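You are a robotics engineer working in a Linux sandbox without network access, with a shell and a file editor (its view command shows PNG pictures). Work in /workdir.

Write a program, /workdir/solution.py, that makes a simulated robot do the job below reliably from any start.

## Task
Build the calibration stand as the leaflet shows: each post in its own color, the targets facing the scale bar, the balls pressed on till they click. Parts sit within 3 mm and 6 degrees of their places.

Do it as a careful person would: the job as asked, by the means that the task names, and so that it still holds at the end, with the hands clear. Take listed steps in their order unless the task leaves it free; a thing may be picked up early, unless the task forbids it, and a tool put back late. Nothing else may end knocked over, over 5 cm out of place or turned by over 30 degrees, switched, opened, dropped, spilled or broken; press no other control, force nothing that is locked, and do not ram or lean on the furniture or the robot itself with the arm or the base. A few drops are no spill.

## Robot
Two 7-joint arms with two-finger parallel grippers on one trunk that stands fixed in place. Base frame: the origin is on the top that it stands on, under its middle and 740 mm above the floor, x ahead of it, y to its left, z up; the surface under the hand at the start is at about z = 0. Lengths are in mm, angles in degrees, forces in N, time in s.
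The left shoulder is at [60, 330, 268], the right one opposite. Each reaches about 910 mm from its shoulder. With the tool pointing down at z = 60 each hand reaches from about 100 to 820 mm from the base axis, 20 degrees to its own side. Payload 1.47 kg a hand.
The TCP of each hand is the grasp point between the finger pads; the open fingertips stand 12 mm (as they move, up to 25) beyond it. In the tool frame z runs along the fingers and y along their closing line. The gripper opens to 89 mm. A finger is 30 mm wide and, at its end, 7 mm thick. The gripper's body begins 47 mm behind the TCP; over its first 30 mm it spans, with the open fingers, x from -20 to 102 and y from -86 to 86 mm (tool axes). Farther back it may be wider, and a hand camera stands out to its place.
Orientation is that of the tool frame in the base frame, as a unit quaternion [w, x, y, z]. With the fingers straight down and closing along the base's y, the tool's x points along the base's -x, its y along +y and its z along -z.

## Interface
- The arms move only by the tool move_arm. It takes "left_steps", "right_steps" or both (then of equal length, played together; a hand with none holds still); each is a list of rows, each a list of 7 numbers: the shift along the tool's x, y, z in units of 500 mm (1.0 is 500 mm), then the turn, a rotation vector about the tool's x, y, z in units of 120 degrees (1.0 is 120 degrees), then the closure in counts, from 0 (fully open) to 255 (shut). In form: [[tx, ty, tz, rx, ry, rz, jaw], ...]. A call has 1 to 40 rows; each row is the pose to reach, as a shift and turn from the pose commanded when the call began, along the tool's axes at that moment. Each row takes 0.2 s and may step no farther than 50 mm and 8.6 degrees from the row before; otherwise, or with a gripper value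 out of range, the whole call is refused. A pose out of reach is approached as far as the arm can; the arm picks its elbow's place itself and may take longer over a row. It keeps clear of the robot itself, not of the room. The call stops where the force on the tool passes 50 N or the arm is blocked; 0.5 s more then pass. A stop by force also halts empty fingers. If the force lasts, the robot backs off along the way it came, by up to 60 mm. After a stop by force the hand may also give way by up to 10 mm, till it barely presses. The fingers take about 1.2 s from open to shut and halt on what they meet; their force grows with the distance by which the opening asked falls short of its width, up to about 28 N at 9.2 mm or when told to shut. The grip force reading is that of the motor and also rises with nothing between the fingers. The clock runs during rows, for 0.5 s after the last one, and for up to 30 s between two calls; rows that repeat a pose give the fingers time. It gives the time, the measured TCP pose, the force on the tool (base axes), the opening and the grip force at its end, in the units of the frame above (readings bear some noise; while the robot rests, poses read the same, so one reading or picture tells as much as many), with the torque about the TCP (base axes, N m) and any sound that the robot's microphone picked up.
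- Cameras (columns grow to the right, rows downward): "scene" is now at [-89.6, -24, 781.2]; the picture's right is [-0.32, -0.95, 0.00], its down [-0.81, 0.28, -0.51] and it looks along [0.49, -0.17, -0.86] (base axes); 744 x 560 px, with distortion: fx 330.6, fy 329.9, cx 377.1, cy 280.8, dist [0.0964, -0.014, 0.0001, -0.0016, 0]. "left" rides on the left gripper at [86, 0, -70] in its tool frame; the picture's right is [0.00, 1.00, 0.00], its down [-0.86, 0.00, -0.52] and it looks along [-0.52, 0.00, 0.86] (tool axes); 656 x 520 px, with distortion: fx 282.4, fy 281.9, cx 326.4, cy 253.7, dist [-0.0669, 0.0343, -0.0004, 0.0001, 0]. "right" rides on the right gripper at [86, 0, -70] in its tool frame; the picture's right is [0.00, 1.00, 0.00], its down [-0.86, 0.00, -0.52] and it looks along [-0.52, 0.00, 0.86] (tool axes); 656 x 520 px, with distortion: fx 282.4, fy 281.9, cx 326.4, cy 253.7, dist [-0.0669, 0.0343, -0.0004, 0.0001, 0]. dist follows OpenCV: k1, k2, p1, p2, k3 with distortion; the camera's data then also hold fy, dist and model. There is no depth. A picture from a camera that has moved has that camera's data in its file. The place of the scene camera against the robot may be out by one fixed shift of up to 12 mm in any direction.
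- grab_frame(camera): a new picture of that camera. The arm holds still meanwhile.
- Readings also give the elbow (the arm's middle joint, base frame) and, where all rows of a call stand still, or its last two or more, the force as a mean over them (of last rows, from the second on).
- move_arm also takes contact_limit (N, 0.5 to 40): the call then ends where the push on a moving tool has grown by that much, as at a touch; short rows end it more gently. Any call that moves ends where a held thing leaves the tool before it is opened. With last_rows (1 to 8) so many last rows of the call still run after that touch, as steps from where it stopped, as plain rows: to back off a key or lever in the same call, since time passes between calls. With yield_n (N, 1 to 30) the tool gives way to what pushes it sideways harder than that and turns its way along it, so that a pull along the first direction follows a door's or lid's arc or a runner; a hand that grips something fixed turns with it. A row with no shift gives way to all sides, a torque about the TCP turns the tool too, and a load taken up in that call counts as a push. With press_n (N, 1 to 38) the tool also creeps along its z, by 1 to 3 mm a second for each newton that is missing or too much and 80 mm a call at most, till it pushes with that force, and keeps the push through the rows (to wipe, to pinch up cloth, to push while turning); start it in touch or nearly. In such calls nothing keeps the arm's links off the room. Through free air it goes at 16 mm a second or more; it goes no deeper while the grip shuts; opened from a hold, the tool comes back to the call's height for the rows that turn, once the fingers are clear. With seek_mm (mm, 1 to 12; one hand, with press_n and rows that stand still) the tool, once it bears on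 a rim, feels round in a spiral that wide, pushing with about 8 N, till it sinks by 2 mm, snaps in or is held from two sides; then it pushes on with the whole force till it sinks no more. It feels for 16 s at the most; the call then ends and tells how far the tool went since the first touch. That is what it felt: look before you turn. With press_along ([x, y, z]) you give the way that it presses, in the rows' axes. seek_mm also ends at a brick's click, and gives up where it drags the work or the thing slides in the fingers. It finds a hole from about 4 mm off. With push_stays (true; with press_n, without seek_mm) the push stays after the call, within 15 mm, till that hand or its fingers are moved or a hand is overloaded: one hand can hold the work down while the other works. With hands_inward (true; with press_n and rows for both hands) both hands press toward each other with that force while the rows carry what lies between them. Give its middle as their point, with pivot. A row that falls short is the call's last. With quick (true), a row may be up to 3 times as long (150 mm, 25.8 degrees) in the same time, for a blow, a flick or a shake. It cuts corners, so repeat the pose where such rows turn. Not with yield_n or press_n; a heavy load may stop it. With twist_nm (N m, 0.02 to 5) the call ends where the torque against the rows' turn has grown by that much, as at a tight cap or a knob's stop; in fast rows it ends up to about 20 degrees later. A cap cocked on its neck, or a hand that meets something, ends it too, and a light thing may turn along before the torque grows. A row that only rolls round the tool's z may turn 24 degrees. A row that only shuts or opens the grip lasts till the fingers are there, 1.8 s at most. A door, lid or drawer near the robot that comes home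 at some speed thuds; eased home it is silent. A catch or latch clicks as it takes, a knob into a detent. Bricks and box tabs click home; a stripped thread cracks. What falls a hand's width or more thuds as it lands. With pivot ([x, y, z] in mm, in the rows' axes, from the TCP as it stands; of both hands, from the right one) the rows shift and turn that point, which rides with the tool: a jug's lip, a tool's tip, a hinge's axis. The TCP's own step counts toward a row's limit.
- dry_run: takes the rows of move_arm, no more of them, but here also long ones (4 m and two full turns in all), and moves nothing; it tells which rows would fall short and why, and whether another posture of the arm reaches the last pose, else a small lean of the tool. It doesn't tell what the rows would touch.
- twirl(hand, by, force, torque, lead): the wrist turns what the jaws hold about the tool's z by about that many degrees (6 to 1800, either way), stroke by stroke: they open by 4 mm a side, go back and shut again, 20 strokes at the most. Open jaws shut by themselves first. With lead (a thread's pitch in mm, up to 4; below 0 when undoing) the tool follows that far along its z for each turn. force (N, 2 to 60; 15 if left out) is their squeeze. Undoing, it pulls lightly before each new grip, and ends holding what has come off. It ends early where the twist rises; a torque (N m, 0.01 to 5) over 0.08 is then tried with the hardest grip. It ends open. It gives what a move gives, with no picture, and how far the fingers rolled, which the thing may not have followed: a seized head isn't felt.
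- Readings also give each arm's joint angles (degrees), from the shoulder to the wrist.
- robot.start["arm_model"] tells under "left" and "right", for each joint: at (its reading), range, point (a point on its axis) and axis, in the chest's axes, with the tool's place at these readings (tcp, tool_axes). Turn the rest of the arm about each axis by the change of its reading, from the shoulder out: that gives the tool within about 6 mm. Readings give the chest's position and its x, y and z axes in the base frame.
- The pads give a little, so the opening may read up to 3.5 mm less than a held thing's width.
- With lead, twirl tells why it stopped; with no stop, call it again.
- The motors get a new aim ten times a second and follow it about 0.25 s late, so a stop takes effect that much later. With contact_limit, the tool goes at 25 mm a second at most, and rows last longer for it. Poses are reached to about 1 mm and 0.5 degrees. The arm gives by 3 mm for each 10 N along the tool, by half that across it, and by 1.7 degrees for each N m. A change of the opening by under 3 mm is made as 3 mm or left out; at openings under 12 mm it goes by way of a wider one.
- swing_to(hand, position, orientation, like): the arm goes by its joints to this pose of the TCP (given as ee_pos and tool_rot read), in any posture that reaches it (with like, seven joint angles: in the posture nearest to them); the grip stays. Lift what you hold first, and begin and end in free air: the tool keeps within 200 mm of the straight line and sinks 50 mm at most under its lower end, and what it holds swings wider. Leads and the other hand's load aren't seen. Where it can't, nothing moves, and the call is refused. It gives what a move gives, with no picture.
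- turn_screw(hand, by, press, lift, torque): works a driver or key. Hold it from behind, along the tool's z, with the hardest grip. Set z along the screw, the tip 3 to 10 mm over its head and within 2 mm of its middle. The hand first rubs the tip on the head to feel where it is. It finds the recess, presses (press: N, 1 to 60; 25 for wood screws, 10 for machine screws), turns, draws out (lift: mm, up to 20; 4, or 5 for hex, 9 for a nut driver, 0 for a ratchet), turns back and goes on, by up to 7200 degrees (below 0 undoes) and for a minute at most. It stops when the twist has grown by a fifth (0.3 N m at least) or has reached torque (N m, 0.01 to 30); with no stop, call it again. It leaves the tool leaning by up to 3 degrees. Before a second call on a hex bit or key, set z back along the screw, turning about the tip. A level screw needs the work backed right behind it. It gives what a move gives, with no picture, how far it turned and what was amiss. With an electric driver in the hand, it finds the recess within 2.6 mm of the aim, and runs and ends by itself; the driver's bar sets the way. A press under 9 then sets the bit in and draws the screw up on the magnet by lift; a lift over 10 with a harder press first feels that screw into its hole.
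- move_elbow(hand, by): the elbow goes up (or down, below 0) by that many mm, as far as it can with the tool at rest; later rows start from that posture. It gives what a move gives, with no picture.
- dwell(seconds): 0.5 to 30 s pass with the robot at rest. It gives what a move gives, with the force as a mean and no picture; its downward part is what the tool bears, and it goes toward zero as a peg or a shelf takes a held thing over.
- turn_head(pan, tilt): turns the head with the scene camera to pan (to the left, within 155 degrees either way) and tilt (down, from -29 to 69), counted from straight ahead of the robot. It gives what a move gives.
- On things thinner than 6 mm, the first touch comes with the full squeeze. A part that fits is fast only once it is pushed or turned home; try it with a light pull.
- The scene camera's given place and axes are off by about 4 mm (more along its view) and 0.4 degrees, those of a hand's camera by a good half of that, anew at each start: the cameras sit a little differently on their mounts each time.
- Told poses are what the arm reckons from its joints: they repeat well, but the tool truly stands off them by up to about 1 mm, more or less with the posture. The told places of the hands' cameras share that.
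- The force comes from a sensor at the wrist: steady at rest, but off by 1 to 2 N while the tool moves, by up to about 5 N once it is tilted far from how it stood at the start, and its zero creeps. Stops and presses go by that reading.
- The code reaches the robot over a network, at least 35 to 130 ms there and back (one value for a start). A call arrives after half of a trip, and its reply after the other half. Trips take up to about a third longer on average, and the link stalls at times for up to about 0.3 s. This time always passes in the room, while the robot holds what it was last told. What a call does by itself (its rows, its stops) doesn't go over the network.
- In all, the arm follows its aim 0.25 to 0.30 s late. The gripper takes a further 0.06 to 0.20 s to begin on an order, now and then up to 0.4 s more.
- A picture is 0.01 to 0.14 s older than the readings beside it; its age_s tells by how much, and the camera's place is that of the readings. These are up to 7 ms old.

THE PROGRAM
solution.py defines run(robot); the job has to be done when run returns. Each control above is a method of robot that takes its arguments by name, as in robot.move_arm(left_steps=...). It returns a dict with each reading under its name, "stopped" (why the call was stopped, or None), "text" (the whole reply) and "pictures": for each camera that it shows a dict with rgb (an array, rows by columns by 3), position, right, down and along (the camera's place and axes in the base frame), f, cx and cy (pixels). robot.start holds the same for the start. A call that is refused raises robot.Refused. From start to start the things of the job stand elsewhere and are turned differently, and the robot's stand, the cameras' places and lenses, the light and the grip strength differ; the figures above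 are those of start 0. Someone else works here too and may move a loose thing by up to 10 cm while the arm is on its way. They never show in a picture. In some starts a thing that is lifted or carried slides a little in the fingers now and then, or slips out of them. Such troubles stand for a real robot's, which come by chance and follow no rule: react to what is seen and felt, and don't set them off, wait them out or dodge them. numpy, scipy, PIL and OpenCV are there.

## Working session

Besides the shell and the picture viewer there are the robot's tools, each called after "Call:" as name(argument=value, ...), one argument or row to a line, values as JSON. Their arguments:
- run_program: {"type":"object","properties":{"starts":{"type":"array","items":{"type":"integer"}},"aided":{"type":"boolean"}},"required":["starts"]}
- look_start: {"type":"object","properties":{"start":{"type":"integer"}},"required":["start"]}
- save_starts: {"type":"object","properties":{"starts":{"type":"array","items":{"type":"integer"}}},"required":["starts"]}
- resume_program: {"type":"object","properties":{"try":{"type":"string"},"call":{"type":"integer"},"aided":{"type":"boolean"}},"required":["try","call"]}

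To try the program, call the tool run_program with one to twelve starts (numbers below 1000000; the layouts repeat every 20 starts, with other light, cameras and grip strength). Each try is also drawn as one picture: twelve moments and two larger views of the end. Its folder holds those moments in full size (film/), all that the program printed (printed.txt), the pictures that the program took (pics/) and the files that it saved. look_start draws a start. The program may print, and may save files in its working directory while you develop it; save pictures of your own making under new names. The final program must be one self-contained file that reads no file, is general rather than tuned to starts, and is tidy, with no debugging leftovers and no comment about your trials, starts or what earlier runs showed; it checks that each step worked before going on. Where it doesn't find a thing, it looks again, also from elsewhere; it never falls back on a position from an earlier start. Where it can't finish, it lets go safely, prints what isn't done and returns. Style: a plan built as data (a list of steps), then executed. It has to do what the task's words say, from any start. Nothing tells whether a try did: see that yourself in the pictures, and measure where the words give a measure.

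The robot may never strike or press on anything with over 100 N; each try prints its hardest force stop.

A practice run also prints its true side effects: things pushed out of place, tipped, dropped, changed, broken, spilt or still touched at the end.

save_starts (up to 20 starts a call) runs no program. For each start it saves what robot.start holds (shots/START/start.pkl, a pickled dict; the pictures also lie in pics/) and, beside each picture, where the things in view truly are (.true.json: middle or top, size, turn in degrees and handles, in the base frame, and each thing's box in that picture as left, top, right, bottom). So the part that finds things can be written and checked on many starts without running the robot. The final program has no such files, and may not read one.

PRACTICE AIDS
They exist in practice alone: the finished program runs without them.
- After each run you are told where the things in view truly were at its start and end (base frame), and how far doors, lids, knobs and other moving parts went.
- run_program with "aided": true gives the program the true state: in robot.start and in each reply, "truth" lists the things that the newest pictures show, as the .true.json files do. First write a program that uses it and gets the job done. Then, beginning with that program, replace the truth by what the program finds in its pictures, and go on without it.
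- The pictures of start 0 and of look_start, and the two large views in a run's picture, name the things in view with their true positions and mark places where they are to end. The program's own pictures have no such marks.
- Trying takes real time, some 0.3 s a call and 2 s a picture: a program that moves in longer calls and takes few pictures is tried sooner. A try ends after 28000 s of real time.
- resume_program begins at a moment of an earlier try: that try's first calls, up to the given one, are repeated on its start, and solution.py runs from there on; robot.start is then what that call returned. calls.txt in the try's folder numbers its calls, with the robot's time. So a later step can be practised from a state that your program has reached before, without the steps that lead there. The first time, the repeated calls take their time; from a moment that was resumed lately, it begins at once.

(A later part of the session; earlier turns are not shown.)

```bash
cd /workdir && cat dev/leaf_test.py dev/lib.py dev/regress.py dev/brief.sh dev/lg.sh dev/sum.py; ls runs | tail -20
```

```text
exec(open('/workdir/dev/lib.py').read())
E=[]
for d in sorted(glob.glob('runs/01[2-9]_*')+glob.glob('runs/02*')):
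    run=d.split('/')[-1]; st=int(run.split('start')[1])
    try: rec=pickle.load(open(d+'/finds.pkl','rb'))[1]
    except Exception: continue
    T=[true_pose(t)[1] for t in truth(st) if t['name']=='leaflet'][0]; P=Pose(*rec['world'][0][0]); e=T.step_to(P)[[0,1,5]]; E.append(e)
    if np.abs(e/[2.5,3,.8]).max()>1:
        w,things,V,rec=replay(run,1); views=best_views(V,w.leaflet.middle); S=w.solids(w.leaflet); t=time.time()
        m0=fit(w.leaflet,views,S,LEVEL); m=better(m0,*[fit(w.leaflet,views,S,LEVEL,pose=P.shifted(10*way)) for way in spin(Z,range(0,360,45))@X])
        print(run,e,f'{m0.share:.2f} ->',T.step_to(m.pose)[[0,1,5]],f'{m.share:.2f}',round(time.time()-t,1))
E=np.array(E); print(len(E),np.median(E,0),E.std(0))
import sys,glob,pickle,json,time,types
for f in sorted(glob.glob('/workdir/src/*.py')): exec(compile(open(f).read(),f,'exec'))
np.set_printoptions(precision=2,suppress=True,linewidth=170)
CAMERA_MOUNT = Pose((86, 0, -70), spin(Y, -31.1) @ spin(Z, 90))
class FakeArm:
    def __init__(s,side): s.side=side; s.camera_error=np.zeros(6); s.calibrated=False
def load_views(path,arms=None):
    arms=arms or {s:FakeArm(s) for s in ('left','right')}; out=[]
    for d in pickle.load(open(path,'rb')):
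        v=View.__new__(View); v.__dict__.update(d); v.arm=arms[d['arm']]; v.told=Pose(*d['told']); v.tool=Pose(*d['tool']); v.told=v.tool@CAMERA_MOUNT if 'mount' not in d else v.told
        v.rgb=d['rgb'].astype(np.float32); v.fingers=finger_solids(v.opening); v.robot_range=np.where(v.hidden,0,np.inf).astype(np.float32); out.append(v)
    return out
def bgr(v,mask=False):
    im=np.clip((v.rgb*v.gain)[...,::-1],0,255).astype(np.uint8).copy()
    if mask:
        m=np.isfinite(v.robot_range)
        cs,_=cv2.findContours(m.astype(np.uint8),cv2.RETR_LIST,cv2.CHAIN_APPROX_NONE); cv2.drawContours(im,cs,-1,(255,0,255),1)
    return im
def grid(ims,n):
    h=max(i.shape[0] for i in ims); w=max(i.shape[1] for i in ims)
    ims=[np.pad(i,((0,h-i.shape[0]),(0,w-i.shape[1]),(0,0))) for i in ims]
    while len(ims)%n: ims.append(np.zeros_like(ims[0]))
    return np.vstack([np.hstack(ims[i:i+n]) for i in range(0,len(ims),n)])
def old_view(run,name,arms):
    o=pickle.load(open(f'/workdir/runs/{run}/{name}.pkl','rb')); side,p=list(o['pictures'].items())[0]
    v=View.__new__(View); v.arm=arms[side]
    U,_,Vt=np.linalg.svd(np.array([p['right'],p['down'],p['along']]).T); v.told=Pose(p['position'],U@Vt)
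    v.focal=np.array([p['f'],p['fy']]); v.centre=np.array([p['cx'],p['cy']]); v.lens=np.array(p['dist'],float); v.rgb=p['rgb'].astype(np.float32)
    v.tool=v.told@CAMERA_MOUNT.inverse(); v.opening=88.9; v.fingers=finger_solids(88.9)
    v.hidden=np.zeros(v.rgb.shape[:2],bool); v.hidden[440:]=True; v.hidden[370:,:200]=True; v.hidden[370:,450:]=True; v.balance(); v.o=o
    return v
def overlay(v,own,others=(),s=2,pad=12,reach=1.5,size=None):
    f=find_edges(v,own,list(others),reach)
    if f is None: return np.zeros((10,10,3),np.uint8)
    P,n,off,plain=f; uv=v.pixels(P)
    allp=v.pixels(np.vstack([q.outline(v.pose.p,3)[0] for q in own]))
    lo=np.clip(allp.min(0).astype(int)-pad,0,[600,480]); hi=np.clip(allp.max(0).astype(int)+pad,lo+10,[656,520])
    if size: s=size/max(hi-lo)
    im=cv2.resize((255*np.clip((v.rgb*v.gain)[lo[1]:hi[1],lo[0]:hi[0],::-1]/255,0,1)**.75).astype(np.uint8),None,fx=s,fy=s,interpolation=cv2.INTER_CUBIC)
    for a,o,p in zip(((uv-lo+.5)*s-.5).round().astype(int),off,plain):
        cv2.circle(im,tuple(int(b) for b in a),1,(0,255,0) if abs(o)<1.2 and p>.15 else (0,0,255),-1)
    return im
def truth(start):
    out=[]
    for f in glob.glob(f'/workdir/shots/{start%20}/pics/*.true.json'):
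        for t in json.load(open(f))['things']:
            if not any(t['name']==o['name'] and t['centre']==o['centre'] for o in out): out.append(t)
    return out
def rundir(run): return glob.glob(f'/workdir/runs/*{run}')[0]
def run_view(run,n,arms=None):
    d=pickle.load(open(f'{rundir(run)}/view{n:03d}.pkl','rb')); v=View.__new__(View); v.__dict__.update(d)
    v.arm=arms[d['arm']] if arms else FakeArm(d['arm'])
    if not arms: v.arm.camera_error=d['error']
    v.told=Pose(*d['told']); v.tool=Pose(*d['tool']); v.rgb=cv2.imdecode(d['jpg'],-1); v.gain=np.float32(d['gain']); v.fingers=finger_solids(v.opening)
    r=cv2.imdecode(d['robot_range'],-1); v.robot_range=np.where(r==255,np.inf,r*4.).astype(np.float16)
    w=World(); w.table=Solid('box',Pose(d['table'][0]),d['table'][1],'wood')
    for t,(p,lost,seated) in zip(w.things,d['world']): t.pose=p and Pose(*p); t.lost=lost or not p; t.seated=None if seated is None else PLAN[seated]
    w.unseen=[]; v.w=w; v.load=None if d['load'] is None else w.things[d['load']]
    return v
def numbers(run): return sorted(int(f[-7:-4]) for f in glob.glob(f'{rundir(run)}/view*.pkl'))
def show(a):
    if isinstance(a,Pose): return f'{a.p.round(1)} z{a.R[:,2]} yaw{heading(a.R[:,0]):.1f}'
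    if isinstance(a,Match): return f'{show(a.pose)} seen {a.seen} share {a.share:.2f}'
    if isinstance(a,Thing): return f'{a.name}'
    return str(a)
VERBOSE=False
def note(*a):
    if VERBOSE: print(*[show(x) for x in a])
def true_pose(t):
    c=np.array(t['centre'],float); n=t['name']
    if 'plate' in n: return 'plate',flat(c[0],c[1])
    if n=='leaflet': return n,flat(c[0],c[1],0,t['yaw']+90)@flat(-97,0)
    if n=='scale bar': return n,flat(c[0],c[1],c[2]-6,t['yaw'])
    if 'post' in n: return n,flat(c[0],c[1],t['foot_top_z'][0])
    if 'target' in n: return 'target',flat(c[0],c[1],t['foot_top_z'][0],t['yaw']+90)
    if 'ball' in n: return 'ball',flat(c[0],c[1],c[2]+5)
def replay(run,k):
    rec=pickle.load(open(f'{rundir(run)}/finds.pkl','rb'))[k]; arms={s:FakeArm(s) for s in('left','right')}
    for s,e in rec['errors'].items(): arms[s].camera_error=e
    V=[run_view(run,n,arms) for n in rec['views']]; w=World(); w.table=Solid('box',Pose(rec['table'][0]),rec['table'][1],'wood')
    for t,(p,lost,seated) in zip(w.things,rec['world']): t.pose=p and Pose(*p); t.lost=lost; t.seated=None if seated is None else PLAN[seated]
    return w,[w.things[i] for i in rec['things']],V,rec
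exec(open('/workdir/dev/lib.py').read())
# usage: regress.py [-kind] run...  replays all finds, prints differences from what was recorded
args=sys.argv[1:]; late='-late' in args; args=[a for a in args if a[0]!='-']
LAST={}; CAND={}
def note(*a):
    if a[0]=='found': LAST[a[1]]=(a[2],CAND[id(a[2])])
    if a[0].strip()=='candidate': CAND[id(a[2])]=a[4]
for run in args:
    recs=pickle.load(open(f'{rundir(run)}/finds.pkl','rb')); t0=time.time(); out=[]; shares=[]
    for k,rec in enumerate(recs):
        if late and k<11 or k>13 and '25' in run and not late: continue
        w,things,V,rec=replay(run,k); w.find(things,V,rec['around'],rec['radius'])
        was=[(t.name,Pose(*r)) for t,r in zip(things,rec['result']) if r]
        for t in things:
            c=[p for n,p in was if n==t.name]
            if t.lost:
                if len(c)>sum(1 for o in things if o.name==t.name and not o.lost): out.append(f'{k}:{t.name} LOST')
                continue
            m=LAST.get(t)
            if m and rec['radius']==40: shares.append(f'{t.name[:3]}{m[0].share*100:.0f}/{m[1]*100:.0f}')
            if not c: out.append(f'{k}:{t.name} NEW {show(t.pose)} {m and m[0].share:.2f}'); continue
            p=min(c,key=lambda p:norm(p(t.core)-t.middle)); d=norm(p(t.core)-t.middle)
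            a=angle(p.R[:,2],t.pose.R[:,2]) if t.kind not in('target',) else norm(p.step_to(t.pose)[3:])
            if d>2+3*(t.kind not in RESTS) or a>6: out.append(f'{k}:{t.name} d{d:.0f} a{a:.0f} {show(t.pose)} {m and m[0].share:.2f}')
    print(run,f'{time.time()-t0:.0f}s',*shares,flush=True)
    for o in out: print('    ',o,flush=True)
#!/bin/bash
# brief.sh run from to
grep "^carry\|^detour\|^shove\|^TROUBLE\|^found\|^sight\|^sunk\|STOP\|^insert\|^seek\|thud\|^again" /workdir/runs/$1/log.txt | sed -n "/$2/,/$3/p" | sed 's/the force on the tool changed by as much as was asked/touch/; s/  */ /g; s/ moved.*//; s/{.*}//; s/z\[[-0. ]* 1\. *\] //' | cut -c1-${4:-150}
#!/bin/bash
# lg.sh run pattern before after
grep -v "^truth0\|^\[{\|^{" /workdir/runs/$1/log.txt | grep -v dwell | grep -B${3:-10} -A${4:-3} -- "$2" | cut -c1-${5:-210}
import sys,glob,re
exec(open('/workdir/dev/lib.py').read())
# usage: sum.py NNN  -> initial finds against truth, troubles, odd insertions
for d in sorted(glob.glob(f'/workdir/runs/{sys.argv[1]}_*')):
    st=int(d.split('start')[1]); L=open(d+'/log.txt').read().split('\n'); out=[]
    n=int([re.search(r'\[(\d+)\] picture',l) for l in L[[i for i,l in enumerate(L) if l.startswith(('carry','detour','END'))][0]:] if 'picture' in l][0].group(1)) if any(l.startswith('carry') for l in L) else None
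    if n:
        w=run_view(d.split('/')[-1],n).w; T=[true_pose(t) for t in truth(st) if true_pose(t)]
        for th in w.things:
            c=[p for nm,p in T if nm==th.name]
            if th.lost: out.append(th.name+' LOST')
            elif c and th.kind in RESTS:
                p=min(c,key=lambda p:norm(p.p-th.pose.p)); e=norm(p.p-th.pose.p); a=angle(p.R[:,2],th.pose.R[:,2])
                if 2.5<e<40 or (a>3 and e<40): out.append(f'{th.name} {e:.1f}/{a:.0f}')
    ins=[float(re.findall(r'-?[\d.]+',l.split(']')[0])[2]) for l in L if l.startswith('insert')]
    low=[l.split('#')[0][6:]+re.search(r'#\d+',l).group(0)+' '+re.search(r'share (\S+)',l).group(1) for l in L if l.startswith('sight') and float(re.search(r'share (\S+)',l).group(1))<.6]
    print(st,'init',out,'ins',np.round(ins,1).tolist(),'low',low,'thud',sum('thud' in l for l in L),'refused',sum('REFUSED' in l for l in L),[l for l in L if l.startswith('END')][0][4:])
020_start84
020_start85
020_start86
020_start87
020_start88
020_start89
020_start90
020_start91
021_start100
021_start101
021_start102
021_start103
021_start92
021_start93
021_start94
021_start95
021_start96
021_start97
021_start98
021_start99
```

```bash
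cd /workdir && dev/brief.sh 021_start94 carry END 170 | head -120
```

```text
carry scale bar on its pins right [ 322.2 -243.8 26.6] z[ 0. 0. -1.] yaw-75.3 [277.1 0. 45. ] z[ 0. -0. -1.] yaw90.2 4.5 
sight scale bar #98 [ 321.9 -243.8 -0.2] yaw104.6 seen 461 share 1.00
sight scale bar #103 [ 321.4 -244. -0.5] z[ 0. -0.01 1. ] yaw104.6 seen 574 share 1.00
sight plate #109 [325.3 1.2 0.3] yaw0.0 seen 536 share 0.88
sight scale bar #109 [277.5 0.2 86.2] yaw-90.0 seen 575 share 0.99
sight plate #111 [325.6 1.1 0.3] yaw0.0 seen 513 share 0.80
sight scale bar #111 [277. 0.8 44. ] yaw-89.9 seen 575 share 1.00
 [112] t268 move_ r  [277.1, 0.9, 61.7] F [0.4, -0.2, -1.0] op 24.0 STOP: row 8 : touch 
insert [-0.23 0.09 16.47] [ 0.4 -0.2 -1. ] 
again [ 0.17 0.09 -0.43] [-0.1 -2.5 1.2] 
sight plate #116 [325.2 1.1 0.4] yaw-0.1 seen 654 share 0.88
sight scale bar #116 [277.3 1.3 17.8] yaw-90.2 seen 462 share 1.00
carry target in the right slot, facing the bar left [309.2 214.7 69.6] z[ 0. 0. -1.] yaw179.9 [317.1 -46.8 79.2] z[ 0. -0. -1.] yaw179.9 1.1 
sight target #124 [309.3 215. 8.9] yaw0.0 seen 308 share 0.91
sight target #129 [309.3 215.4 8.9] yaw0.5 seen 399 share 0.90
sight plate #136 [324.9 0.5 0.5] yaw0.1 seen 421 share 0.94
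sight target #136 [317.3 -46. 82.6] z[-0.01 -0. 1. ] yaw0.2 seen 436 share 0.85
sight plate #138 [325.3 0.2 0.6] yaw0.3 seen 390 share 0.93
sight target #138 [317. -48.5 40.4] z[-0. 0.01 1. ] yaw0.1 seen 446 share 0.91
 [139] t312 move_ l  [316.7, -47.8, 90.3] F [-0.3, 0.2, 0.5] op 50.0 STOP: row 9 : touch 
insert [-0.09 -0.17 10.24] [-0.3 0.2 0.5] 
 [140] t313 move_ l  [316.7, -47.9, 90.4] F [-0.1, -0.2, -0.2] op 50.0 STOP: row 3 : touch 
again [-0.09 -0.27 10.34] [-0.1 -0.2 -0.2] 
seek [-4.29 1.63 -1.56] [ 5.4 -10. 3.8] 
sight plate #144 [325. 0.2 0.6] yaw0.2 seen 455 share 0.93
sight target #144 [317.3 -48.4 18.7] z[-0.08 0. 1. ] yaw0.4 seen 285 share 0.96
TROUBLE the target doesn't seem to sit right 
found target [314. -48.2 18.6] yaw-0.7 seen 256 share 0.92 
carry target in the right slot, facing the bar right [314. -48.1 79.3] z[-0. -0. -1.] yaw179.3 [317.2 -47.8 79.4] z[-0. -0. -1.] yaw-179.8 0.6 
sight target #161 [312.2 -47.7 18.4] yaw0.2 seen 317 share 0.62
TROUBLE the target faces another way 
found target [317.5 -47.8 17.4] z[-0.06 0. 1. ] yaw-0.6 seen 229 share 0.95 
carry target in the left slot, facing the bar left [309.6 295. 68.5] z[ 0. 0. -1.] yaw180.0 [316.8 48.2 79.3] z[ 0.01 -0. -1. ] yaw-179.8 1.9 
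sight target #178 [309.4 294.8 7.9] yaw0.1 seen 308 share 0.92
sight target #183 [309.6 295.2 8.4] yaw0.4 seen 398 share 0.90
sight plate #191 [325.5 0.6 0.4] yaw0.1 seen 370 share 0.92
sight target #191 [318. 48.1 83.6] z[-0.02 0. 1. ] yaw0.2 seen 445 share 0.96
sight plate #193 [325.2 0.2 0.5] yaw0.0 seen 294 share 0.97
sight target #193 [316.7 48.9 40.1] yaw0.2 seen 443 share 0.97
 [194] t427 move_ l  [318.1, 48.1, 77.8] F [0.1, 0.2, 0.3] op 50.0 STOP: row 13 : touch 
insert [-0.07 -0.43 -0.3 ] [0.1 0.2 0.3] 
sight plate #197 [324.9 0.1 0.4] yaw0.2 seen 422 share 0.92
sight target #197 [316.5 47.5 18.5] z[-0.01 0. 1. ] yaw-0.2 seen 317 share 0.95
carry yellow post in its socket left [380.5 195.1 127.9] z[ 0. 0. -1.] yaw180.0 [365. 0.3 137.3] z[-0. -0. -1.] yaw-134.9 0.3 
sight yellow post #202 [379.6 194.9 8.9] yaw0.1 seen 137 share 0.99
sight yellow post #207 [379.4 194.8 8.9] yaw0.1 seen 119 share 0.99
sight plate #213 [324.8 -0.1 0.3] yaw0.2 seen 489 share 0.96
sight yellow post #213 [365.5 0.3 90.6] yaw45.2 seen 143 share 1.00
sight plate #215 [324.8 -0.1 0.3] yaw0.2 seen 561 share 0.93
sight yellow post #215 [364.8 0.2 48.2] yaw45.2 seen 123 share 0.97
insert [-0.14 -0.23 0.01] [-0.1 0.3 1.7] 
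sight plate #219 [325.3 -0.2 0.2] yaw0.2 seen 498 share 0.95
sight yellow post #219 [364.1 -1.3 18.5] z[0.01 0.01 1. ] yaw45.2 seen 91 share 0.98
carry blue post in its socket left [378.9 314.5 98.2] z[ 0. 0. -1.] yaw-0.0 [360.6 -85. 107.2] z[-0. -0. -1.] yaw-134.7 0.2 
sight blue post #223 [376.7 314.7 9.2] yaw-0.1 seen 113 share 0.81
sight blue post #228 [377.7 314.9 9.1] yaw-0.1 seen 77 share 0.77
sight plate #239 [324.9 0.1 0.4] yaw0.1 seen 417 share 0.92
sight blue post #239 [359.5 -86.6 89.8] z[0.01 0.01 1. ] yaw-134.9 seen 112 share 0.98
sight plate #241 [324.8 0. 0.5] yaw0.1 seen 460 share 0.93
sight blue post #241 [360.4 -84.5 48.3] z[-0.01 -0. 1. ] yaw-134.9 seen 92 share 0.90
 [242] t502 move_ l  [362.7, -83.7, 126.0] F [-0.4, 0.5, 0.3] op 14.0 STOP: row 9 : touch 
insert [ 0.87 -0.44 17.91] [-0.4 0.5 0.3] 
again [-0.03 0.26 -1.19] [2.3 1.8 0.8] 
sight plate #246 [324.8 0.1 0.6] yaw0.2 seen 411 share 0.93
sight blue post #246 [358.8 -86.1 18.9] z[0.01 0.01 1. ] yaw-134.9 seen 66 share 1.00
carry red post in its socket left [379.5 254.8 68. ] z[ 0. 0. -1.] yaw-60.0 [359.6 85.2 77.5] z[-0. -0. -1.] yaw-44.7 0.8 
sight red post #250 [379.6 256. 9. ] yaw-0.1 seen 83 share 0.98
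sight red post #255 [380.1 255.6 9. ] yaw-0.1 seen 29 share 0.97
sight plate #260 [325.6 0.3 0.3] yaw0.1 seen 292 share 0.82
sight red post #260 [359.6 85.4 90.2] yaw15.2 seen 69 share 1.00
sight plate #262 [325.5 0.2 0.3] yaw0.1 seen 279 share 0.67
sight red post #262 [360.4 85.4 49. ] z[-0.01 -0. 1. ] yaw15.2 seen 52 share 0.98
 [263] t537 move_ l  [360.2, 85.5, 76.9] F [0.5, 0.2, 0.4] op 14.0 STOP: row 17 : touch 
insert [-0.14 0.25 -0.45] [0.5 0.2 0.4] 
sight plate #266 [325.3 -0. 0.5] yaw0.3 seen 266 share 0.73
sight red post #266 [360.5 85.1 18.5] z[-0. -0.01 1. ] yaw15.2 seen 45 share 0.96
carry ball pressed on the red post right [ 532.5 -302.9 39.7] z[ 0.02 -0. -1. ] yaw75.0 [360.1 85. 128.5] z[-0. 0.01 -1. ] yaw113.3 0.5 
sight ball #273 [ 533. -302.8 28.6] z[-0.01 0.01 1. ] yaw112.0 seen 76 share 1.00
sight ball #278 [ 532.9 -303. 28.8] z[-0.01 0.01 1. ] yaw112.7 seen 99 share 0.90
sight plate #290 [325.1 0.2 0.4] yaw-0.1 seen 295 share 0.95
sight ball #290 [360. 85.4 177.4] z[ 0.02 -0.01 1. ] yaw150.1 seen 89 share 0.98
sight red post #290 [360.5 85.2 18.4] yaw-0.1 seen 28 share 0.96
sight plate #292 [325.1 0.9 0.4] yaw-0.0 seen 277 share 0.96
sight ball #292 [360.6 85.4 135.7] yaw150.2 seen 83 share 0.93
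sight red post #292 [360.2 86. 18.4] yaw-0.0 seen 45 share 0.91
 [293] t591 move_ r  [359.8, 87.4, 129.1] F [-0.4, -0.1, 1.1] op 36.4 STOP: row 12 : touch 
insert [0.14 0.96 1.22] [-0.4 -0.1 1.1] 
sight plate #299 [324.8 0.7 0.3] yaw-0.2 seen 305 share 0.93
sight ball #299 [359.8 85.5 117.2] z[-0.01 -0.02 1. ] yaw150.1 seen 95 share 1.00
carry ball pressed on the blue post right [ 295.3 -395.1 39.7] z[-0.1 0.18 -0.98] yaw-60.0 [357.6 -83.6 158.1] z[ 0.19 -0.08 -0.98] yaw158.1 2.1 
sight ball #303 [ 293.9 -393.6 28.9] yaw-8.4 seen 94 share 0.89
sight ball #308 [ 293.8 -394.2 28.7] yaw-8.4 seen 111 share 0.94
sight plate #315 [325.1 0.6 0.4] yaw-0.0 seen 347 share 0.92
sight ball #315 [360.2 -84.4 207.4] z[ 0.02 -0. 1. ] yaw-150.2 seen 110 share 0.94
sight blue post #315 [359.8 -84.4 18.2] yaw-0.0 seen 59 share 0.98
sight plate #317 [325.3 0.7 0.3] yaw-0.1 seen 396 share 0.88
sight ball #317 [359.9 -84.5 165.4] yaw-150.3 seen 110 share 0.97
sight blue post #317 [360. -84.3 18.3] yaw-0.1 seen 81 share 0.96
 [318] t642 move_ r  [357.9, -83.4, 159.5] F [-0.2, 0.4, 0.6] op 36.8 STOP: row 11 : touch 
insert [0.25 0.18 0.91] [-0.2 0.4 0.6] 
sight plate #324 [325.2 0.3 0.3] yaw-0.0 seen 364 share 0.88
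sight ball #324 [359.8 -84.7 147. ] z[ 0.01 -0. 1. ] yaw-150.1 seen 111 share 0.97
carry ball pressed on the yellow post right [ 191.2 -300.1 39.3] z[-0.2 -0.05 -0.98] yaw15.0 [363.1 0.3 188. ] z[ 0.22 -0. -0.98] yaw179.6 6.8 
sight ball #327 [ 188.9 -300.3 28.4] z[-0.01 -0. 1. ] yaw0.6 seen 95 share 1.00
sight ball #332 [ 189.1 -300.9 28.3] z[-0.01 -0. 1. ] yaw0.7 seen 90 share 0.94
sight plate #340 [325.8 1.1 0.3] yaw-0.2 seen 332 share 0.89
sight ball #340 [365.8 0.4 237.5] z[ 0.01 -0. 1. ] yaw165.0 seen 109 share 0.94
sight yellow post #340 [365.4 0.8 18.2] yaw-0.2 seen 82 share 0.99
sight plate #342 [325.3 0.6 0.3] yaw-0.1 seen 389 share 0.92
sight ball #342 [364.8 0.1 195. ] yaw165.0 seen 109 share 0.93
sight yellow post #342 [365. 0.2 18.2] yaw-0.1 seen 108 share 1.00
 [343] t690 move_ r  [363.8, 1.7, 189.6] F [-0.2, 0.1, 1.5] op 36.4 STOP: row 12 : touch 
insert [1.03 1.75 1.53] [-0.2 0.1 1.5] 
sight plate #349 [325.8 0.7 0.4] yaw-0.1 seen 351 share 0.92
sight ball #349 [364.9 0. 177.6] z[ 0.01 -0. 1. ] yaw165.0 seen 106 share 0.98
sight plate #357 [325. -0. 0.4] yaw0.2 seen 722 share 0.88
sight scale bar #357 [277.5 0.4 17.9] z[-0.04 0. 1. ] yaw-89.9 seen 586 share 0.95
sight ball #357 [359.7 85.2 116.8] z[ 0. -0.01 1. ] yaw150.5 seen 180 share 0.93
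sight ball #357 [365. 0. 177.] yaw165.3 seen 235 share 0.96
sight ball #357 [360.2 -85.1 147.1] yaw-149.9 seen 202 share 0.98
```

```bash
cd /workdir && cat src/34_find.py src/20_parts.py
```

```text
# ---------------------------------------------------------------- finding things anywhere

PAINT_NAMES = list(PAINTS)
BACKDROP = len(PAINT_NAMES)
OUTLOOKS = directions(90)


class Evidence:
    """Where a view shows a paint that the known things don't account for. It works at half the resolution."""

    def __init__(self, view, solids, table):
        self.view, self.pose = view, view.pose
        height, width = self.size = tuple(n // 2 for n in view.rgb.shape[:2])
        self.rgb = cv2.resize(view.rgb[:2 * height, :2 * width], (width, height), interpolation=cv2.INTER_AREA)
        self.rays = view.rays(np.mgrid[:height, :width][::-1].reshape(2, -1).T * 2 + 0.5).astype(np.float32)
        self.depth = cast([], self.pose.p, self.rays)[1].reshape(self.size).astype(np.float32)
        self.blind = table.distance(self.pose.p + self.rays * self.depth.reshape(-1, 1)).reshape(self.size) > 1
        self.oddness = np.minimum(self.unlike('wood'), 0.6)
        self.maps = np.zeros((BACKDROP + 1, *self.size), np.int8)
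        self.add(solids + [s.moved(view.tool) for s in view.fingers])

    def unlike(self, paint, area=...):
        return unlikeness(self.view.gain * self.rgb[area], paint).astype(np.float32)

    def add(self, solids):
        """Takes more solids as known."""
        index, depth = (a.reshape(self.size) for a in cast(solids, self.pose.p, self.rays))
        front = (index >= 0) & (depth < self.depth)
        self.depth[front] = depth[front]
        self.blind &= ~front
        for paint in {solids[i].paint for i in np.unique(index[front])}:
            area = front & np.isin(index, [i for i, s in enumerate(solids) if s.paint == paint])
            area = cv2.dilate(area.astype(np.uint8), np.ones((3, 3))) > 0
            self.oddness[area] = np.minimum(self.oddness[area], self.unlike(paint, area))
            self.blind |= area & (paint in ('print', 'finger'))
        robot = np.isfinite(self.view.robot_range[:2 * self.size[0]:2, :2 * self.size[1]:2])
        self.reach = np.where(self.blind | robot, 0, self.depth + 5)
        self.maps[BACKDROP], self.ready = 100 * np.clip((0.35 - self.oddness) / 0.2, -1, 1), {BACKDROP}

    def pixel_votes(self, paints, rows, columns):
        """How much some pixels speak for some paints, from -1 to 1; the maps keep it in hundredths."""
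        for paint in set(np.flatnonzero(np.bincount(paints.ravel()))) - self.ready:
            self.maps[paint] = 100 * np.clip((self.oddness - self.unlike(PAINT_NAMES[paint])) / 0.35, -1, 1)
            self.ready.add(paint)
        return self.maps[paints, rows, columns] * np.float32(0.01)

    def votes(self, points, paints):
        """For each point, its pixel's vote for a paint, and whether it is in sight."""
        u, v = np.moveaxis(np.floor(self.view.pixels(points, self.pose) / 2 + 0.25).astype(int), -1, 0)
        seen = (u >= 0) & (u < self.size[1]) & (v >= 0) & (v < self.size[0])
        u, v = u * seen, v * seen
        seen &= norm(points - self.pose.p) < self.reach[v, u]
        return self.pixel_votes(paints, v, u) * seen, seen

    def gain(self, solids):
        """The votes of all pixels that some solids would cover: their balance, and their total either way."""
        way = solids[0].pose.p - self.pose.p
        radius = max(norm(s.pose.p - solids[0].pose.p) + norm(s.half) for s in solids)
        near = np.flatnonzero(self.rays @ way > np.sqrt(max(way @ way - radius ** 2, 0)))
        index, depth = cast(solids, self.pose.p, self.rays[near])
        seen = (index >= 0) & (depth < self.reach.ravel()[near])
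        paints = np.array([PAINT_NAMES.index(s.paint) for s in solids])[index[seen]]
        votes = self.pixel_votes(paints, *np.divmod(near[seen], self.size[1]))
        if solids[0].paint in MIRRORING:
            steep = distance_to(solids, self.pose.p + self.rays[near[seen]] * depth[seen, None] + Z) < 0.5
            votes = np.where(steep, np.maximum(votes, 0), votes)
        return np.array([votes.sum(), np.abs(votes).sum()])


def find_table(views):
    """The table top, less its rim: the box within the largest patch that looks like wood in most views."""
    xs, ys = np.arange(-400, 1300, 10.0), np.arange(-1300, 1300, 10.0)
    grid = np.stack(np.meshgrid(xs, ys, [0.0], indexing='ij'), -1)[:, :, 0]
    votes = sum(view.shows(grid) * np.where(unlikeness(view.sample(view.pixels(grid)), 'wood') < 0.3, 1, -0.7)
                for view in views)
    _, labels = cv2.connectedComponents(cv2.morphologyEx((votes > 0).astype(np.uint8), cv2.MORPH_OPEN, np.ones((3, 3))))
    patch = labels == 1 + np.bincount(labels.ravel(), minlength=2)[1:].argmax()
    limits = [axis[counts >= 0.4 * counts.max()][[0, -1]] for axis, counts in ((xs, patch.sum(1)), (ys, patch.sum(0)))]
    return box(*np.add(limits, (15, -15)), (-40, 0), 'wood')


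def make_probes(shape, count=64):
    """For each outlook on a shape: points spread over its paints and just beside it, and the paint due at each."""
    random, lift = np.random.default_rng(0), Pose((0, 0, 1e4))
    solids, margin = [s.moved(lift) for s in shape], 5 + shape[0].half.max() / 15
    cloud = np.vstack([s.pose(random.uniform(-1, 1, (300 + 1500 * (s is solids[0]), 3)) * (s.half + margin))
                       for s in solids])
    gaps = distance_to(solids, cloud)
    cloud, gaps = cloud[gaps < margin], gaps[gaps < margin]
    codes = np.array([PAINT_NAMES.index(s.paint) for s in solids] + [BACKDROP])
    points, paints = [], []
    for outlook in OUTLOOKS:
        eye = solids[0].pose.p + 900 * outlook
        rays = unit(cloud - eye)
        index, depth = cast(solids, eye, rays)
        due = codes[index]
        spots = np.where(index[:, None] < 0, cloud, eye + rays * depth[:, None])
        chance = np.where(index < 0, 0, np.bincount(due)[due] ** -0.5)
        beside = (index < 0) * (gaps / margin) ** 2
        chance = 0.72 * chance / chance.sum() + 0.28 * beside / beside.sum()
        order = np.argsort(due, kind='stable')
        chosen = order[np.searchsorted(np.cumsum(chance[order]), (np.arange(count) + 0.5) / count)]
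        points.append(lift.local(spots[chosen]))
        paints.append(due[chosen])
    return np.array(points), np.array(paints)


def likeness(thing, R, middles, evidence):
    """How well the views bear out each of many poses of a thing, given by axes and middle; 1 is the best."""
    if thing.probes is None:
        thing.probes = make_probes(thing.shape)
    points, paints = thing.probes
    total, seen = 0.0, 0.0
    for item in evidence:
        outlook = (np.einsum('nij,ni->nj', R, item.pose.p - middles) @ OUTLOOKS.T).argmax(1)
        spots = (points[outlook] - thing.core) @ R.transpose(0, 2, 1) + middles[:, None]
        votes, shown = item.votes(spots, paints[outlook])
        total, seen = total + votes.mean(1), seen + shown.mean(1)
    return total / (seen + 0.1 + 0.05 * len(evidence))


def rough_poses(thing, evidence, window, random, count, lean):
    """The likeliest poses of a thing in a window of the table, by random search on the paints alone.

    lean tells how freely the thing may tilt; with 0 it stays level.
    """
    size, loose = thing.shape[0].half.max(), thing.kind in RESTS
    gap = 8 if loose else 15
    heights = np.arange(3.0, 62, gap) if loose else [thing.core[2]]
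    grid = np.stack(np.meshgrid(np.arange(*window[0], gap), np.arange(*window[1], gap), heights), -1).reshape(-1, 3)
    codes = np.array([[PAINT_NAMES.index(paint)] for paint in sorted({s.paint for s in thing.shape if s.crisp})])
    total, seen = sum(np.array([votes.max(0), shown]) for votes, shown in (e.votes(grid, codes) for e in evidence))
    chance = np.maximum(total.astype(float) / (seen + 0.5) - 0.1, 1e-4) ** 3
    tilts = np.array([onto(up, Z) for up, _ in RESTS.get(thing.kind, [(Z, 0)])])
    middles = grid[random.choice(len(grid), 3000, p=chance / chance.sum())]
    R = spin(Z, random.uniform(0, 360, 3000)) @ tilts[random.integers(len(tilts), size=3000)]
    scores = likeness(thing, R, middles, evidence)

    def leaders(count):
        chosen = []
        for i in np.argsort(-scores):
            near = norm(middles[chosen] - middles[i]) < 0.5 * size + 10
            if len(chosen) == count:
                break
            if not (near & (np.abs(R[chosen] - R[i]).max((1, 2)) < 0.5)).any() and near.sum() < count / 4:
                chosen.append(i)
        return R[chosen], middles[chosen], scores[chosen]

    for kept, scale in zip((60, 60, 40, 40, 30, 20, 20, 15, 12, 12), np.geomspace(1, 0.12, 10)):
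        R, middles, scores = leaders(kept)
        broods = (len(scores), 1000 // len(scores))
        width = scale * random.uniform(0.1, 1, (*broods, 1))
        shifts = random.normal(size=(*broods, 3)) * width * (6 + 0.25 * size) * [1, 1, 0.4 * loose]
        turns = random.normal(size=(*broods, 3)) * width * (30 + 600 / size) * [lean, lean, 1]
        shifts[:, 0] = turns[:, 0] = 0
        R, middles = turned(turns.reshape(-1, 3)).reshape(*broods, 3, 3) @ R[:, None], middles[:, None] + shifts
        if loose:
            lowest = (R[..., 2, :] @ (thing.beads[:, :3] - thing.core).T - thing.beads[:, 3]).min(-1)
            middles[..., 2] = np.maximum(middles[..., 2], -lowest - 1)
        scores = likeness(thing, R.reshape(-1, 3, 3), middles.reshape(-1, 3), evidence).reshape(broods)
        best = np.arange(len(scores)), scores.argmax(1)
        R, middles, scores = R[best], middles[best], scores[best]
    return [Pose(at - axes @ thing.core, axes) for axes, at, score in zip(*leaders(count))
            if score > 0.5 * scores.max() > 0.05]


def best_views(views, points, count=6):
    """The nearest of the views that show a point, or else one of several."""
    points = np.atleast_2d(points)
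    showing = [v for v in views if v.sees(points[0])] or [v for v in views if any(map(v.sees, points))]
    return sorted(showing, key=lambda v: norm(v.pose.p - points[0]))[:count]


# ---------------------------------------------------------------- the kit

# Colours as they appear once a picture is balanced on the table's wood, with their factors in shade and in light.
PAINTS = {
    'wood': ((200, 165, 105), 0.4, 1.2), 'black': ((36, 38, 39), 0.5, 1.35), 'slate': ((66, 68, 68), 0.55, 1.25),
    'holder': ((60, 61, 59), 0.5, 2.0), 'frame': ((110, 110, 106), 0.35, 1.7), 'gray': ((90, 88, 82), 0.4, 1.6),
    'steel': ((110, 105, 95), 0.2, 2.3), 'alu': ((200, 202, 198), 0.5, 1.3), 'white': ((198, 194, 182), 0.5, 1.3),
    'paper': ((170, 163, 150), 0.55, 1.45), 'ink': ((36, 33, 29), 0.3, 1.8), 'print': ((185, 177, 160), 0.15, 1.3),
    'red': ((100, 16, 15), 0.4, 2.2), 'yellow': ((140, 100, 15), 0.45, 1.7), 'blue': ((20, 48, 80), 0.45, 2.3),
    'orange': ((200, 100, 45), 0.45, 1.3), 'finger': ((40, 37, 32), 0.3, 2.0), 'stripe': ((50, 49, 47), 0.3, 1.6),
}
# Gloss and blur can make a strong colour this much paler.
FADING = {'red': 0.25, 'blue': 0.2, 'yellow': 0.65}
# Upright faces in these paints take on some of the table's colour; bare metal may mirror it outright.
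TINTED, TINT = ('gray', 'paper', 'ink', 'white', 'alu', 'stripe'), np.float32([0, 0.3, 0.12])
MIRRORING = ('alu',)
PLATE_TOP, SEAT_HEIGHT, RACK_TOP = 16.0, 18.0, 9.0
POST_LENGTHS = {'red': 80.0, 'yellow': 140.0, 'blue': 110.0}
TIP_LENGTH = 10.0
SOCKETS = {'red': (35, 85), 'yellow': (40, 0), 'blue': (35, -85)}
SLOTS = {'left': (-8, 48), 'right': (-8, -48)}
PIN_X, PIN_Y = -48, 70
SOCKET_TOP, SLOT_TOP, PIN_TOP = 40.0, 32.0, 36.0
POST_HOLDERS = [(35, 60), (35, 0), (35, -60)]
TARGET_HOLDERS = [(-35, 40), (-35, -40)]
BALL_RADIUS, BALL_HEIGHT = 19.0, 29.0


def plate_shape():
    """Of the slab only the top has a crisp outline: its lower edges merge with its shadow."""
    shape = [box((-69.7, 69.7), (-114.7, 114.7), z, 'black', crisp)
             for z, crisp in (((4, PLATE_TOP), False), ((PLATE_TOP, PLATE_TOP + 0.05), True))]
    shape += [box((x - 7.4, x + 7.4), (y - 19.4, y + 19.4), (PLATE_TOP, SLOT_TOP), 'frame') for x, y in SLOTS.values()]
    shape += [rod(x, y, (PLATE_TOP, SOCKET_TOP), 13.3, colour) for colour, (x, y) in SOCKETS.items()]
    shape += [box((x - 4, x + 4), (y - 16, y + 16), (SLOT_TOP, SLOT_TOP + 0.1), 'ink', False)
              for x, y in SLOTS.values()]
    shape += [rod(x, y, (SOCKET_TOP, SOCKET_TOP + 0.1), 8, 'ink', False) for x, y in SOCKETS.values()]
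    return shape + [rod(PIN_X, y, (PLATE_TOP, PIN_TOP), 4, 'steel', False) for y in (-PIN_Y, PIN_Y)]


def rack_shape():
    shape = [box((-59.6, 59.6), (-89.6, 89.6), (1.8, RACK_TOP), 'slate')]
    shape += [box((x - 8, x + 8), (y - 20, y + 20), (RACK_TOP, 20), 'holder', False) for x, y in TARGET_HOLDERS]
    return shape + [rod(x, y, (RACK_TOP, 22), 12, 'holder', False) for x, y in POST_HOLDERS]


def strip_shape():
    shape = [box((-24.6, 24.6), (-94.6, 94.6), (1.8, RACK_TOP), 'slate')]
    return shape + [rod(0, y, (RACK_TOP, 18), 4, 'holder', False) for y in (-65, 0, 65)]


def leaflet_shape():
    """The sheet leans back from its lower edge, which is the origin, onto a prop."""
    sheet = box((0, 2), (-209, 209), (0, 298), 'print').moved(Pose((0, 0, 3), spin(Y, 28.5)))
    prop = box((-2, 0), (-200, 200), (0, 260), 'print', False).moved(Pose((193, 0, 0), spin(Y, -11)))
    return [sheet, prop, box((8, 193), (-209, 209), (0, 3), 'print', False)]


def case_shape():
    return [box((-75, 75), (-100, 100), (0, 66), 'orange')]


def lens_shape():
    return [rod(0, 0, (0, 79), 33, 'ink')]


def bar_shape():
    shape = [box((-85, 85), (-12, 12), (0, 12), 'alu')]
    shape += [box((x - 5, x + 5), (-9, 9), (12, 12.1), 'stripe') for x in range(-50, 51, 20)]
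    return shape + [rod(x, 0, (-0.1, 12.1), 4.5, 'ink', False) for x in (-PIN_Y, PIN_Y)]


def target_shape():
    """The checkered face looks along -x; the origin is the end of the tab."""
    shape = [box((-2.9, 2.9), (-24.6, 24.6), (18.2, 67.8), 'gray'), box((-2.9, 2.9), (-14.8, 14.8), (0, 18.2), 'gray')]
    for i, j in itertools.product((0, 1), (0, 1)):
        shape.append(box((-3.1, -2.9), (23 * i - 23, 23 * i), (20 + 23 * j, 43 + 23 * j), 'ink' if i == j else 'paper'))
    return shape


def post_shape(colour):
    neck = POST_LENGTHS[colour] - TIP_LENGTH
    return [rod(0, 0, (0, neck), 6.85, colour), rod(0, 0, (neck, neck + TIP_LENGTH), 4, 'steel', False)]


def ball_shape():
    """The origin is the sphere's centre; the collar opens along -z."""
    return [sphere((0, 0, 0), BALL_RADIUS, 'white'), rod(0, 0, (0.3 - BALL_HEIGHT, -16.5), 8.7, 'ink')]


# How each kind of part can rest: what is up in its own frame, and the height of its origin above the floor.
TIPPED = spin(Y, 68) @ Z
RESTS = {'bar': [(Z, 0), (-Z, 12), (Y, 12), (-Y, 12), (X, 85), (-X, 85)],
         'target': [(-X, 3), (X, 3), (Z, 0), (Y, 24.6), (-Y, 24.6), (-Z, 67.8)],
         'post': [(X, 7), (Z, 0)], 'ball': [(Z, BALL_HEIGHT), (TIPPED, BALL_RADIUS)]}
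ROUND = ('post', 'ball')
# Moves about its middle after which a part looks much the same.
LOOKALIKES = {'bar': [Pose(shift * X, spin(X, roll)) for roll in (0, 90, 180, 270) for shift in (0, -20, 20)],
              'post': [Pose(), Pose(R=spin(X, 180))],
              'target': [Pose(R=spin(X, roll) @ spin(Z, yaw)) for roll in (0, 90, 180, 270) for yaw in (0, 180)],
              'ball': [Pose()] + [Pose(R=onto(Z, way)) for way in directions(60)]}


class Trouble(Exception):
    """A step did not work out this time."""


@dataclass(eq=False)
class Thing:
    name: str
    kind: str
    shape: list
    pose: Pose = None
    seated: object = None
    lost: bool = True
    probes: tuple = None

    def solids(self, pose=None):
        return [s.moved(pose or self.pose) for s in self.shape]

    @property
    def core(self):
        """The middle of its main solid, in its own frame."""
        return self.shape[0].pose.p

    @property
    def middle(self):
        return self.pose(self.core)

    @property
    def landmarks(self):
        """Its middle, and a point toward either end, in its own frame."""
        half = self.shape[0].half
        return self.core + np.outer((0, -0.75, 0.75), half * EYE[half.argmax()])

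    def beads(self):
        """Spheres (x, y, z, radius) that cover it, in its own frame."""
        beads = []
        for solid in self.shape:
            h = solid.half
            if solid.kind == 'ball':
                beads.append(np.r_[solid.pose.p, h[0]][None])
            elif h.min() > 1:
                radius = h.min() if solid.kind == 'rod' else 1.0
                axes = [np.linspace(radius - a, a - radius, 1 + int(np.ceil((a - radius) / 6))) for a in h]
                centres = solid.pose(np.array(list(itertools.product(*axes))))
                beads.append(np.c_[centres, np.full(len(centres), radius)])
        return np.vstack(beads)

    def spheres(self, pose=None):
        """The centres and radii of its beads where it is, or in some other pose."""
        return (pose or self.pose)(self.beads[:, :3]), self.beads[:, 3]

    def lowest(self, pose=None):
        centres, radii = self.spheres(pose)
        return (centres[:, 2] - radii).min()

    def lookalikes(self, pose):
        changes = LOOKALIKES.get(self.kind, [Pose(), flat(0, 0, 0, 180)])
        return [pose @ Pose(self.core) @ change @ Pose(-self.core) for change in changes]

    def lose(self, why=''):
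        """Takes it that the thing has to be found again; gives the trouble to raise."""
        self.lost, self.seated = True, None
        return Trouble(why)
```

```bash
cd /workdir && dev/brief.sh 021_start94 "sight ball #357" END 170 | head -80; cat runs/021_start94/printed.txt | head -30; ls runs/021_start94 | head -30
```

```text
sight ball #357 [359.7 85.2 116.8] z[ 0. -0.01 1. ] yaw150.5 seen 180 share 0.93
sight ball #357 [365. 0. 177.] yaw165.3 seen 235 share 0.96
sight ball #357 [360.2 -85.1 147.1] yaw-149.9 seen 202 share 0.98
sight target #357 [316.8 -48.7 18. ] z[-0.06 0.01 1. ] yaw-0.5 seen 276 share 0.99
TROUBLE the target doesn't seem to sit right 
found target [313.3 -47.7 18. ] yaw-0.2 seen 257 share 0.89 
carry target in the right slot, facing the bar right [311.5 -47.7 78.6] z[ 0.21 -0. -0.98] yaw179.8 [315.4 -48.1 79. ] z[ 0.21 0. -0.98] yaw-179.8 1.8 
sight target #379 [313. -48. 17.8] yaw0.3 seen 319 share 0.74
TROUBLE the target faces another way 
found target [313.7 -48. 17.8] yaw-1.5 seen 202 share 0.96 
carry target in the right slot, facing the bar right [310. -47.8 77.8] z[ 0.41 -0.01 -0.91] yaw178.5 [313.7 -48.1 78.4] z[ 0.4 0. -0.91] yaw-179.8 4.3 
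sight target #395 [313.6 -47.5 17.6] yaw1.2 seen 384 share 0.77
TROUBLE the target faces another way 
found target [317.4 -47.9 17.7] z[-0.06 -0. 1. ] yaw-0.3 seen 245 share 0.97 
sight plate #407 [325.3 0.8 0.5] yaw-0.1 seen 671 share 0.90
sight scale bar #407 [277.7 1.3 18.1] z[-0.02 -0. 1. ] yaw-90.0 seen 498 share 0.91
sight ball #407 [360.3 85.4 117.4] yaw150.2 seen 138 share 0.98
sight ball #407 [365.4 0. 177.2] yaw165.1 seen 220 share 0.95
sight ball #407 [360.2 -85. 147.1] yaw-150.1 seen 190 share 0.97
sight target #407 [317.7 -47.8 17.8] z[-0.07 0. 1. ] yaw-0.9 seen 199 share 0.91
sight target #407 [317.4 48.3 17.5] yaw-0.8 seen 227 share 0.97
Going back over it: the target doesn't seem to sit right.
Going back over it: the target faces another way.
Going back over it: the target doesn't seem to sit right.
Going back over it: the target faces another way.
Going back over it: the target faces another way.
The stand is built and checked.
calls.txt
film
film.png
finds.pkl
log.txt
pics
printed.txt
solution.py
view008.pkl
view011.pkl
view014.pkl
view017.pkl
view022.pkl
view025.pkl
view028.pkl
view031.pkl
view034.pkl
view037.pkl
view040.pkl
view043.pkl
view050.pkl
view053.pkl
view056.pkl
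view059.pkl
view065.pkl
view068.pkl
view071.pkl
view074.pkl
view077.pkl
view080.pkl
```

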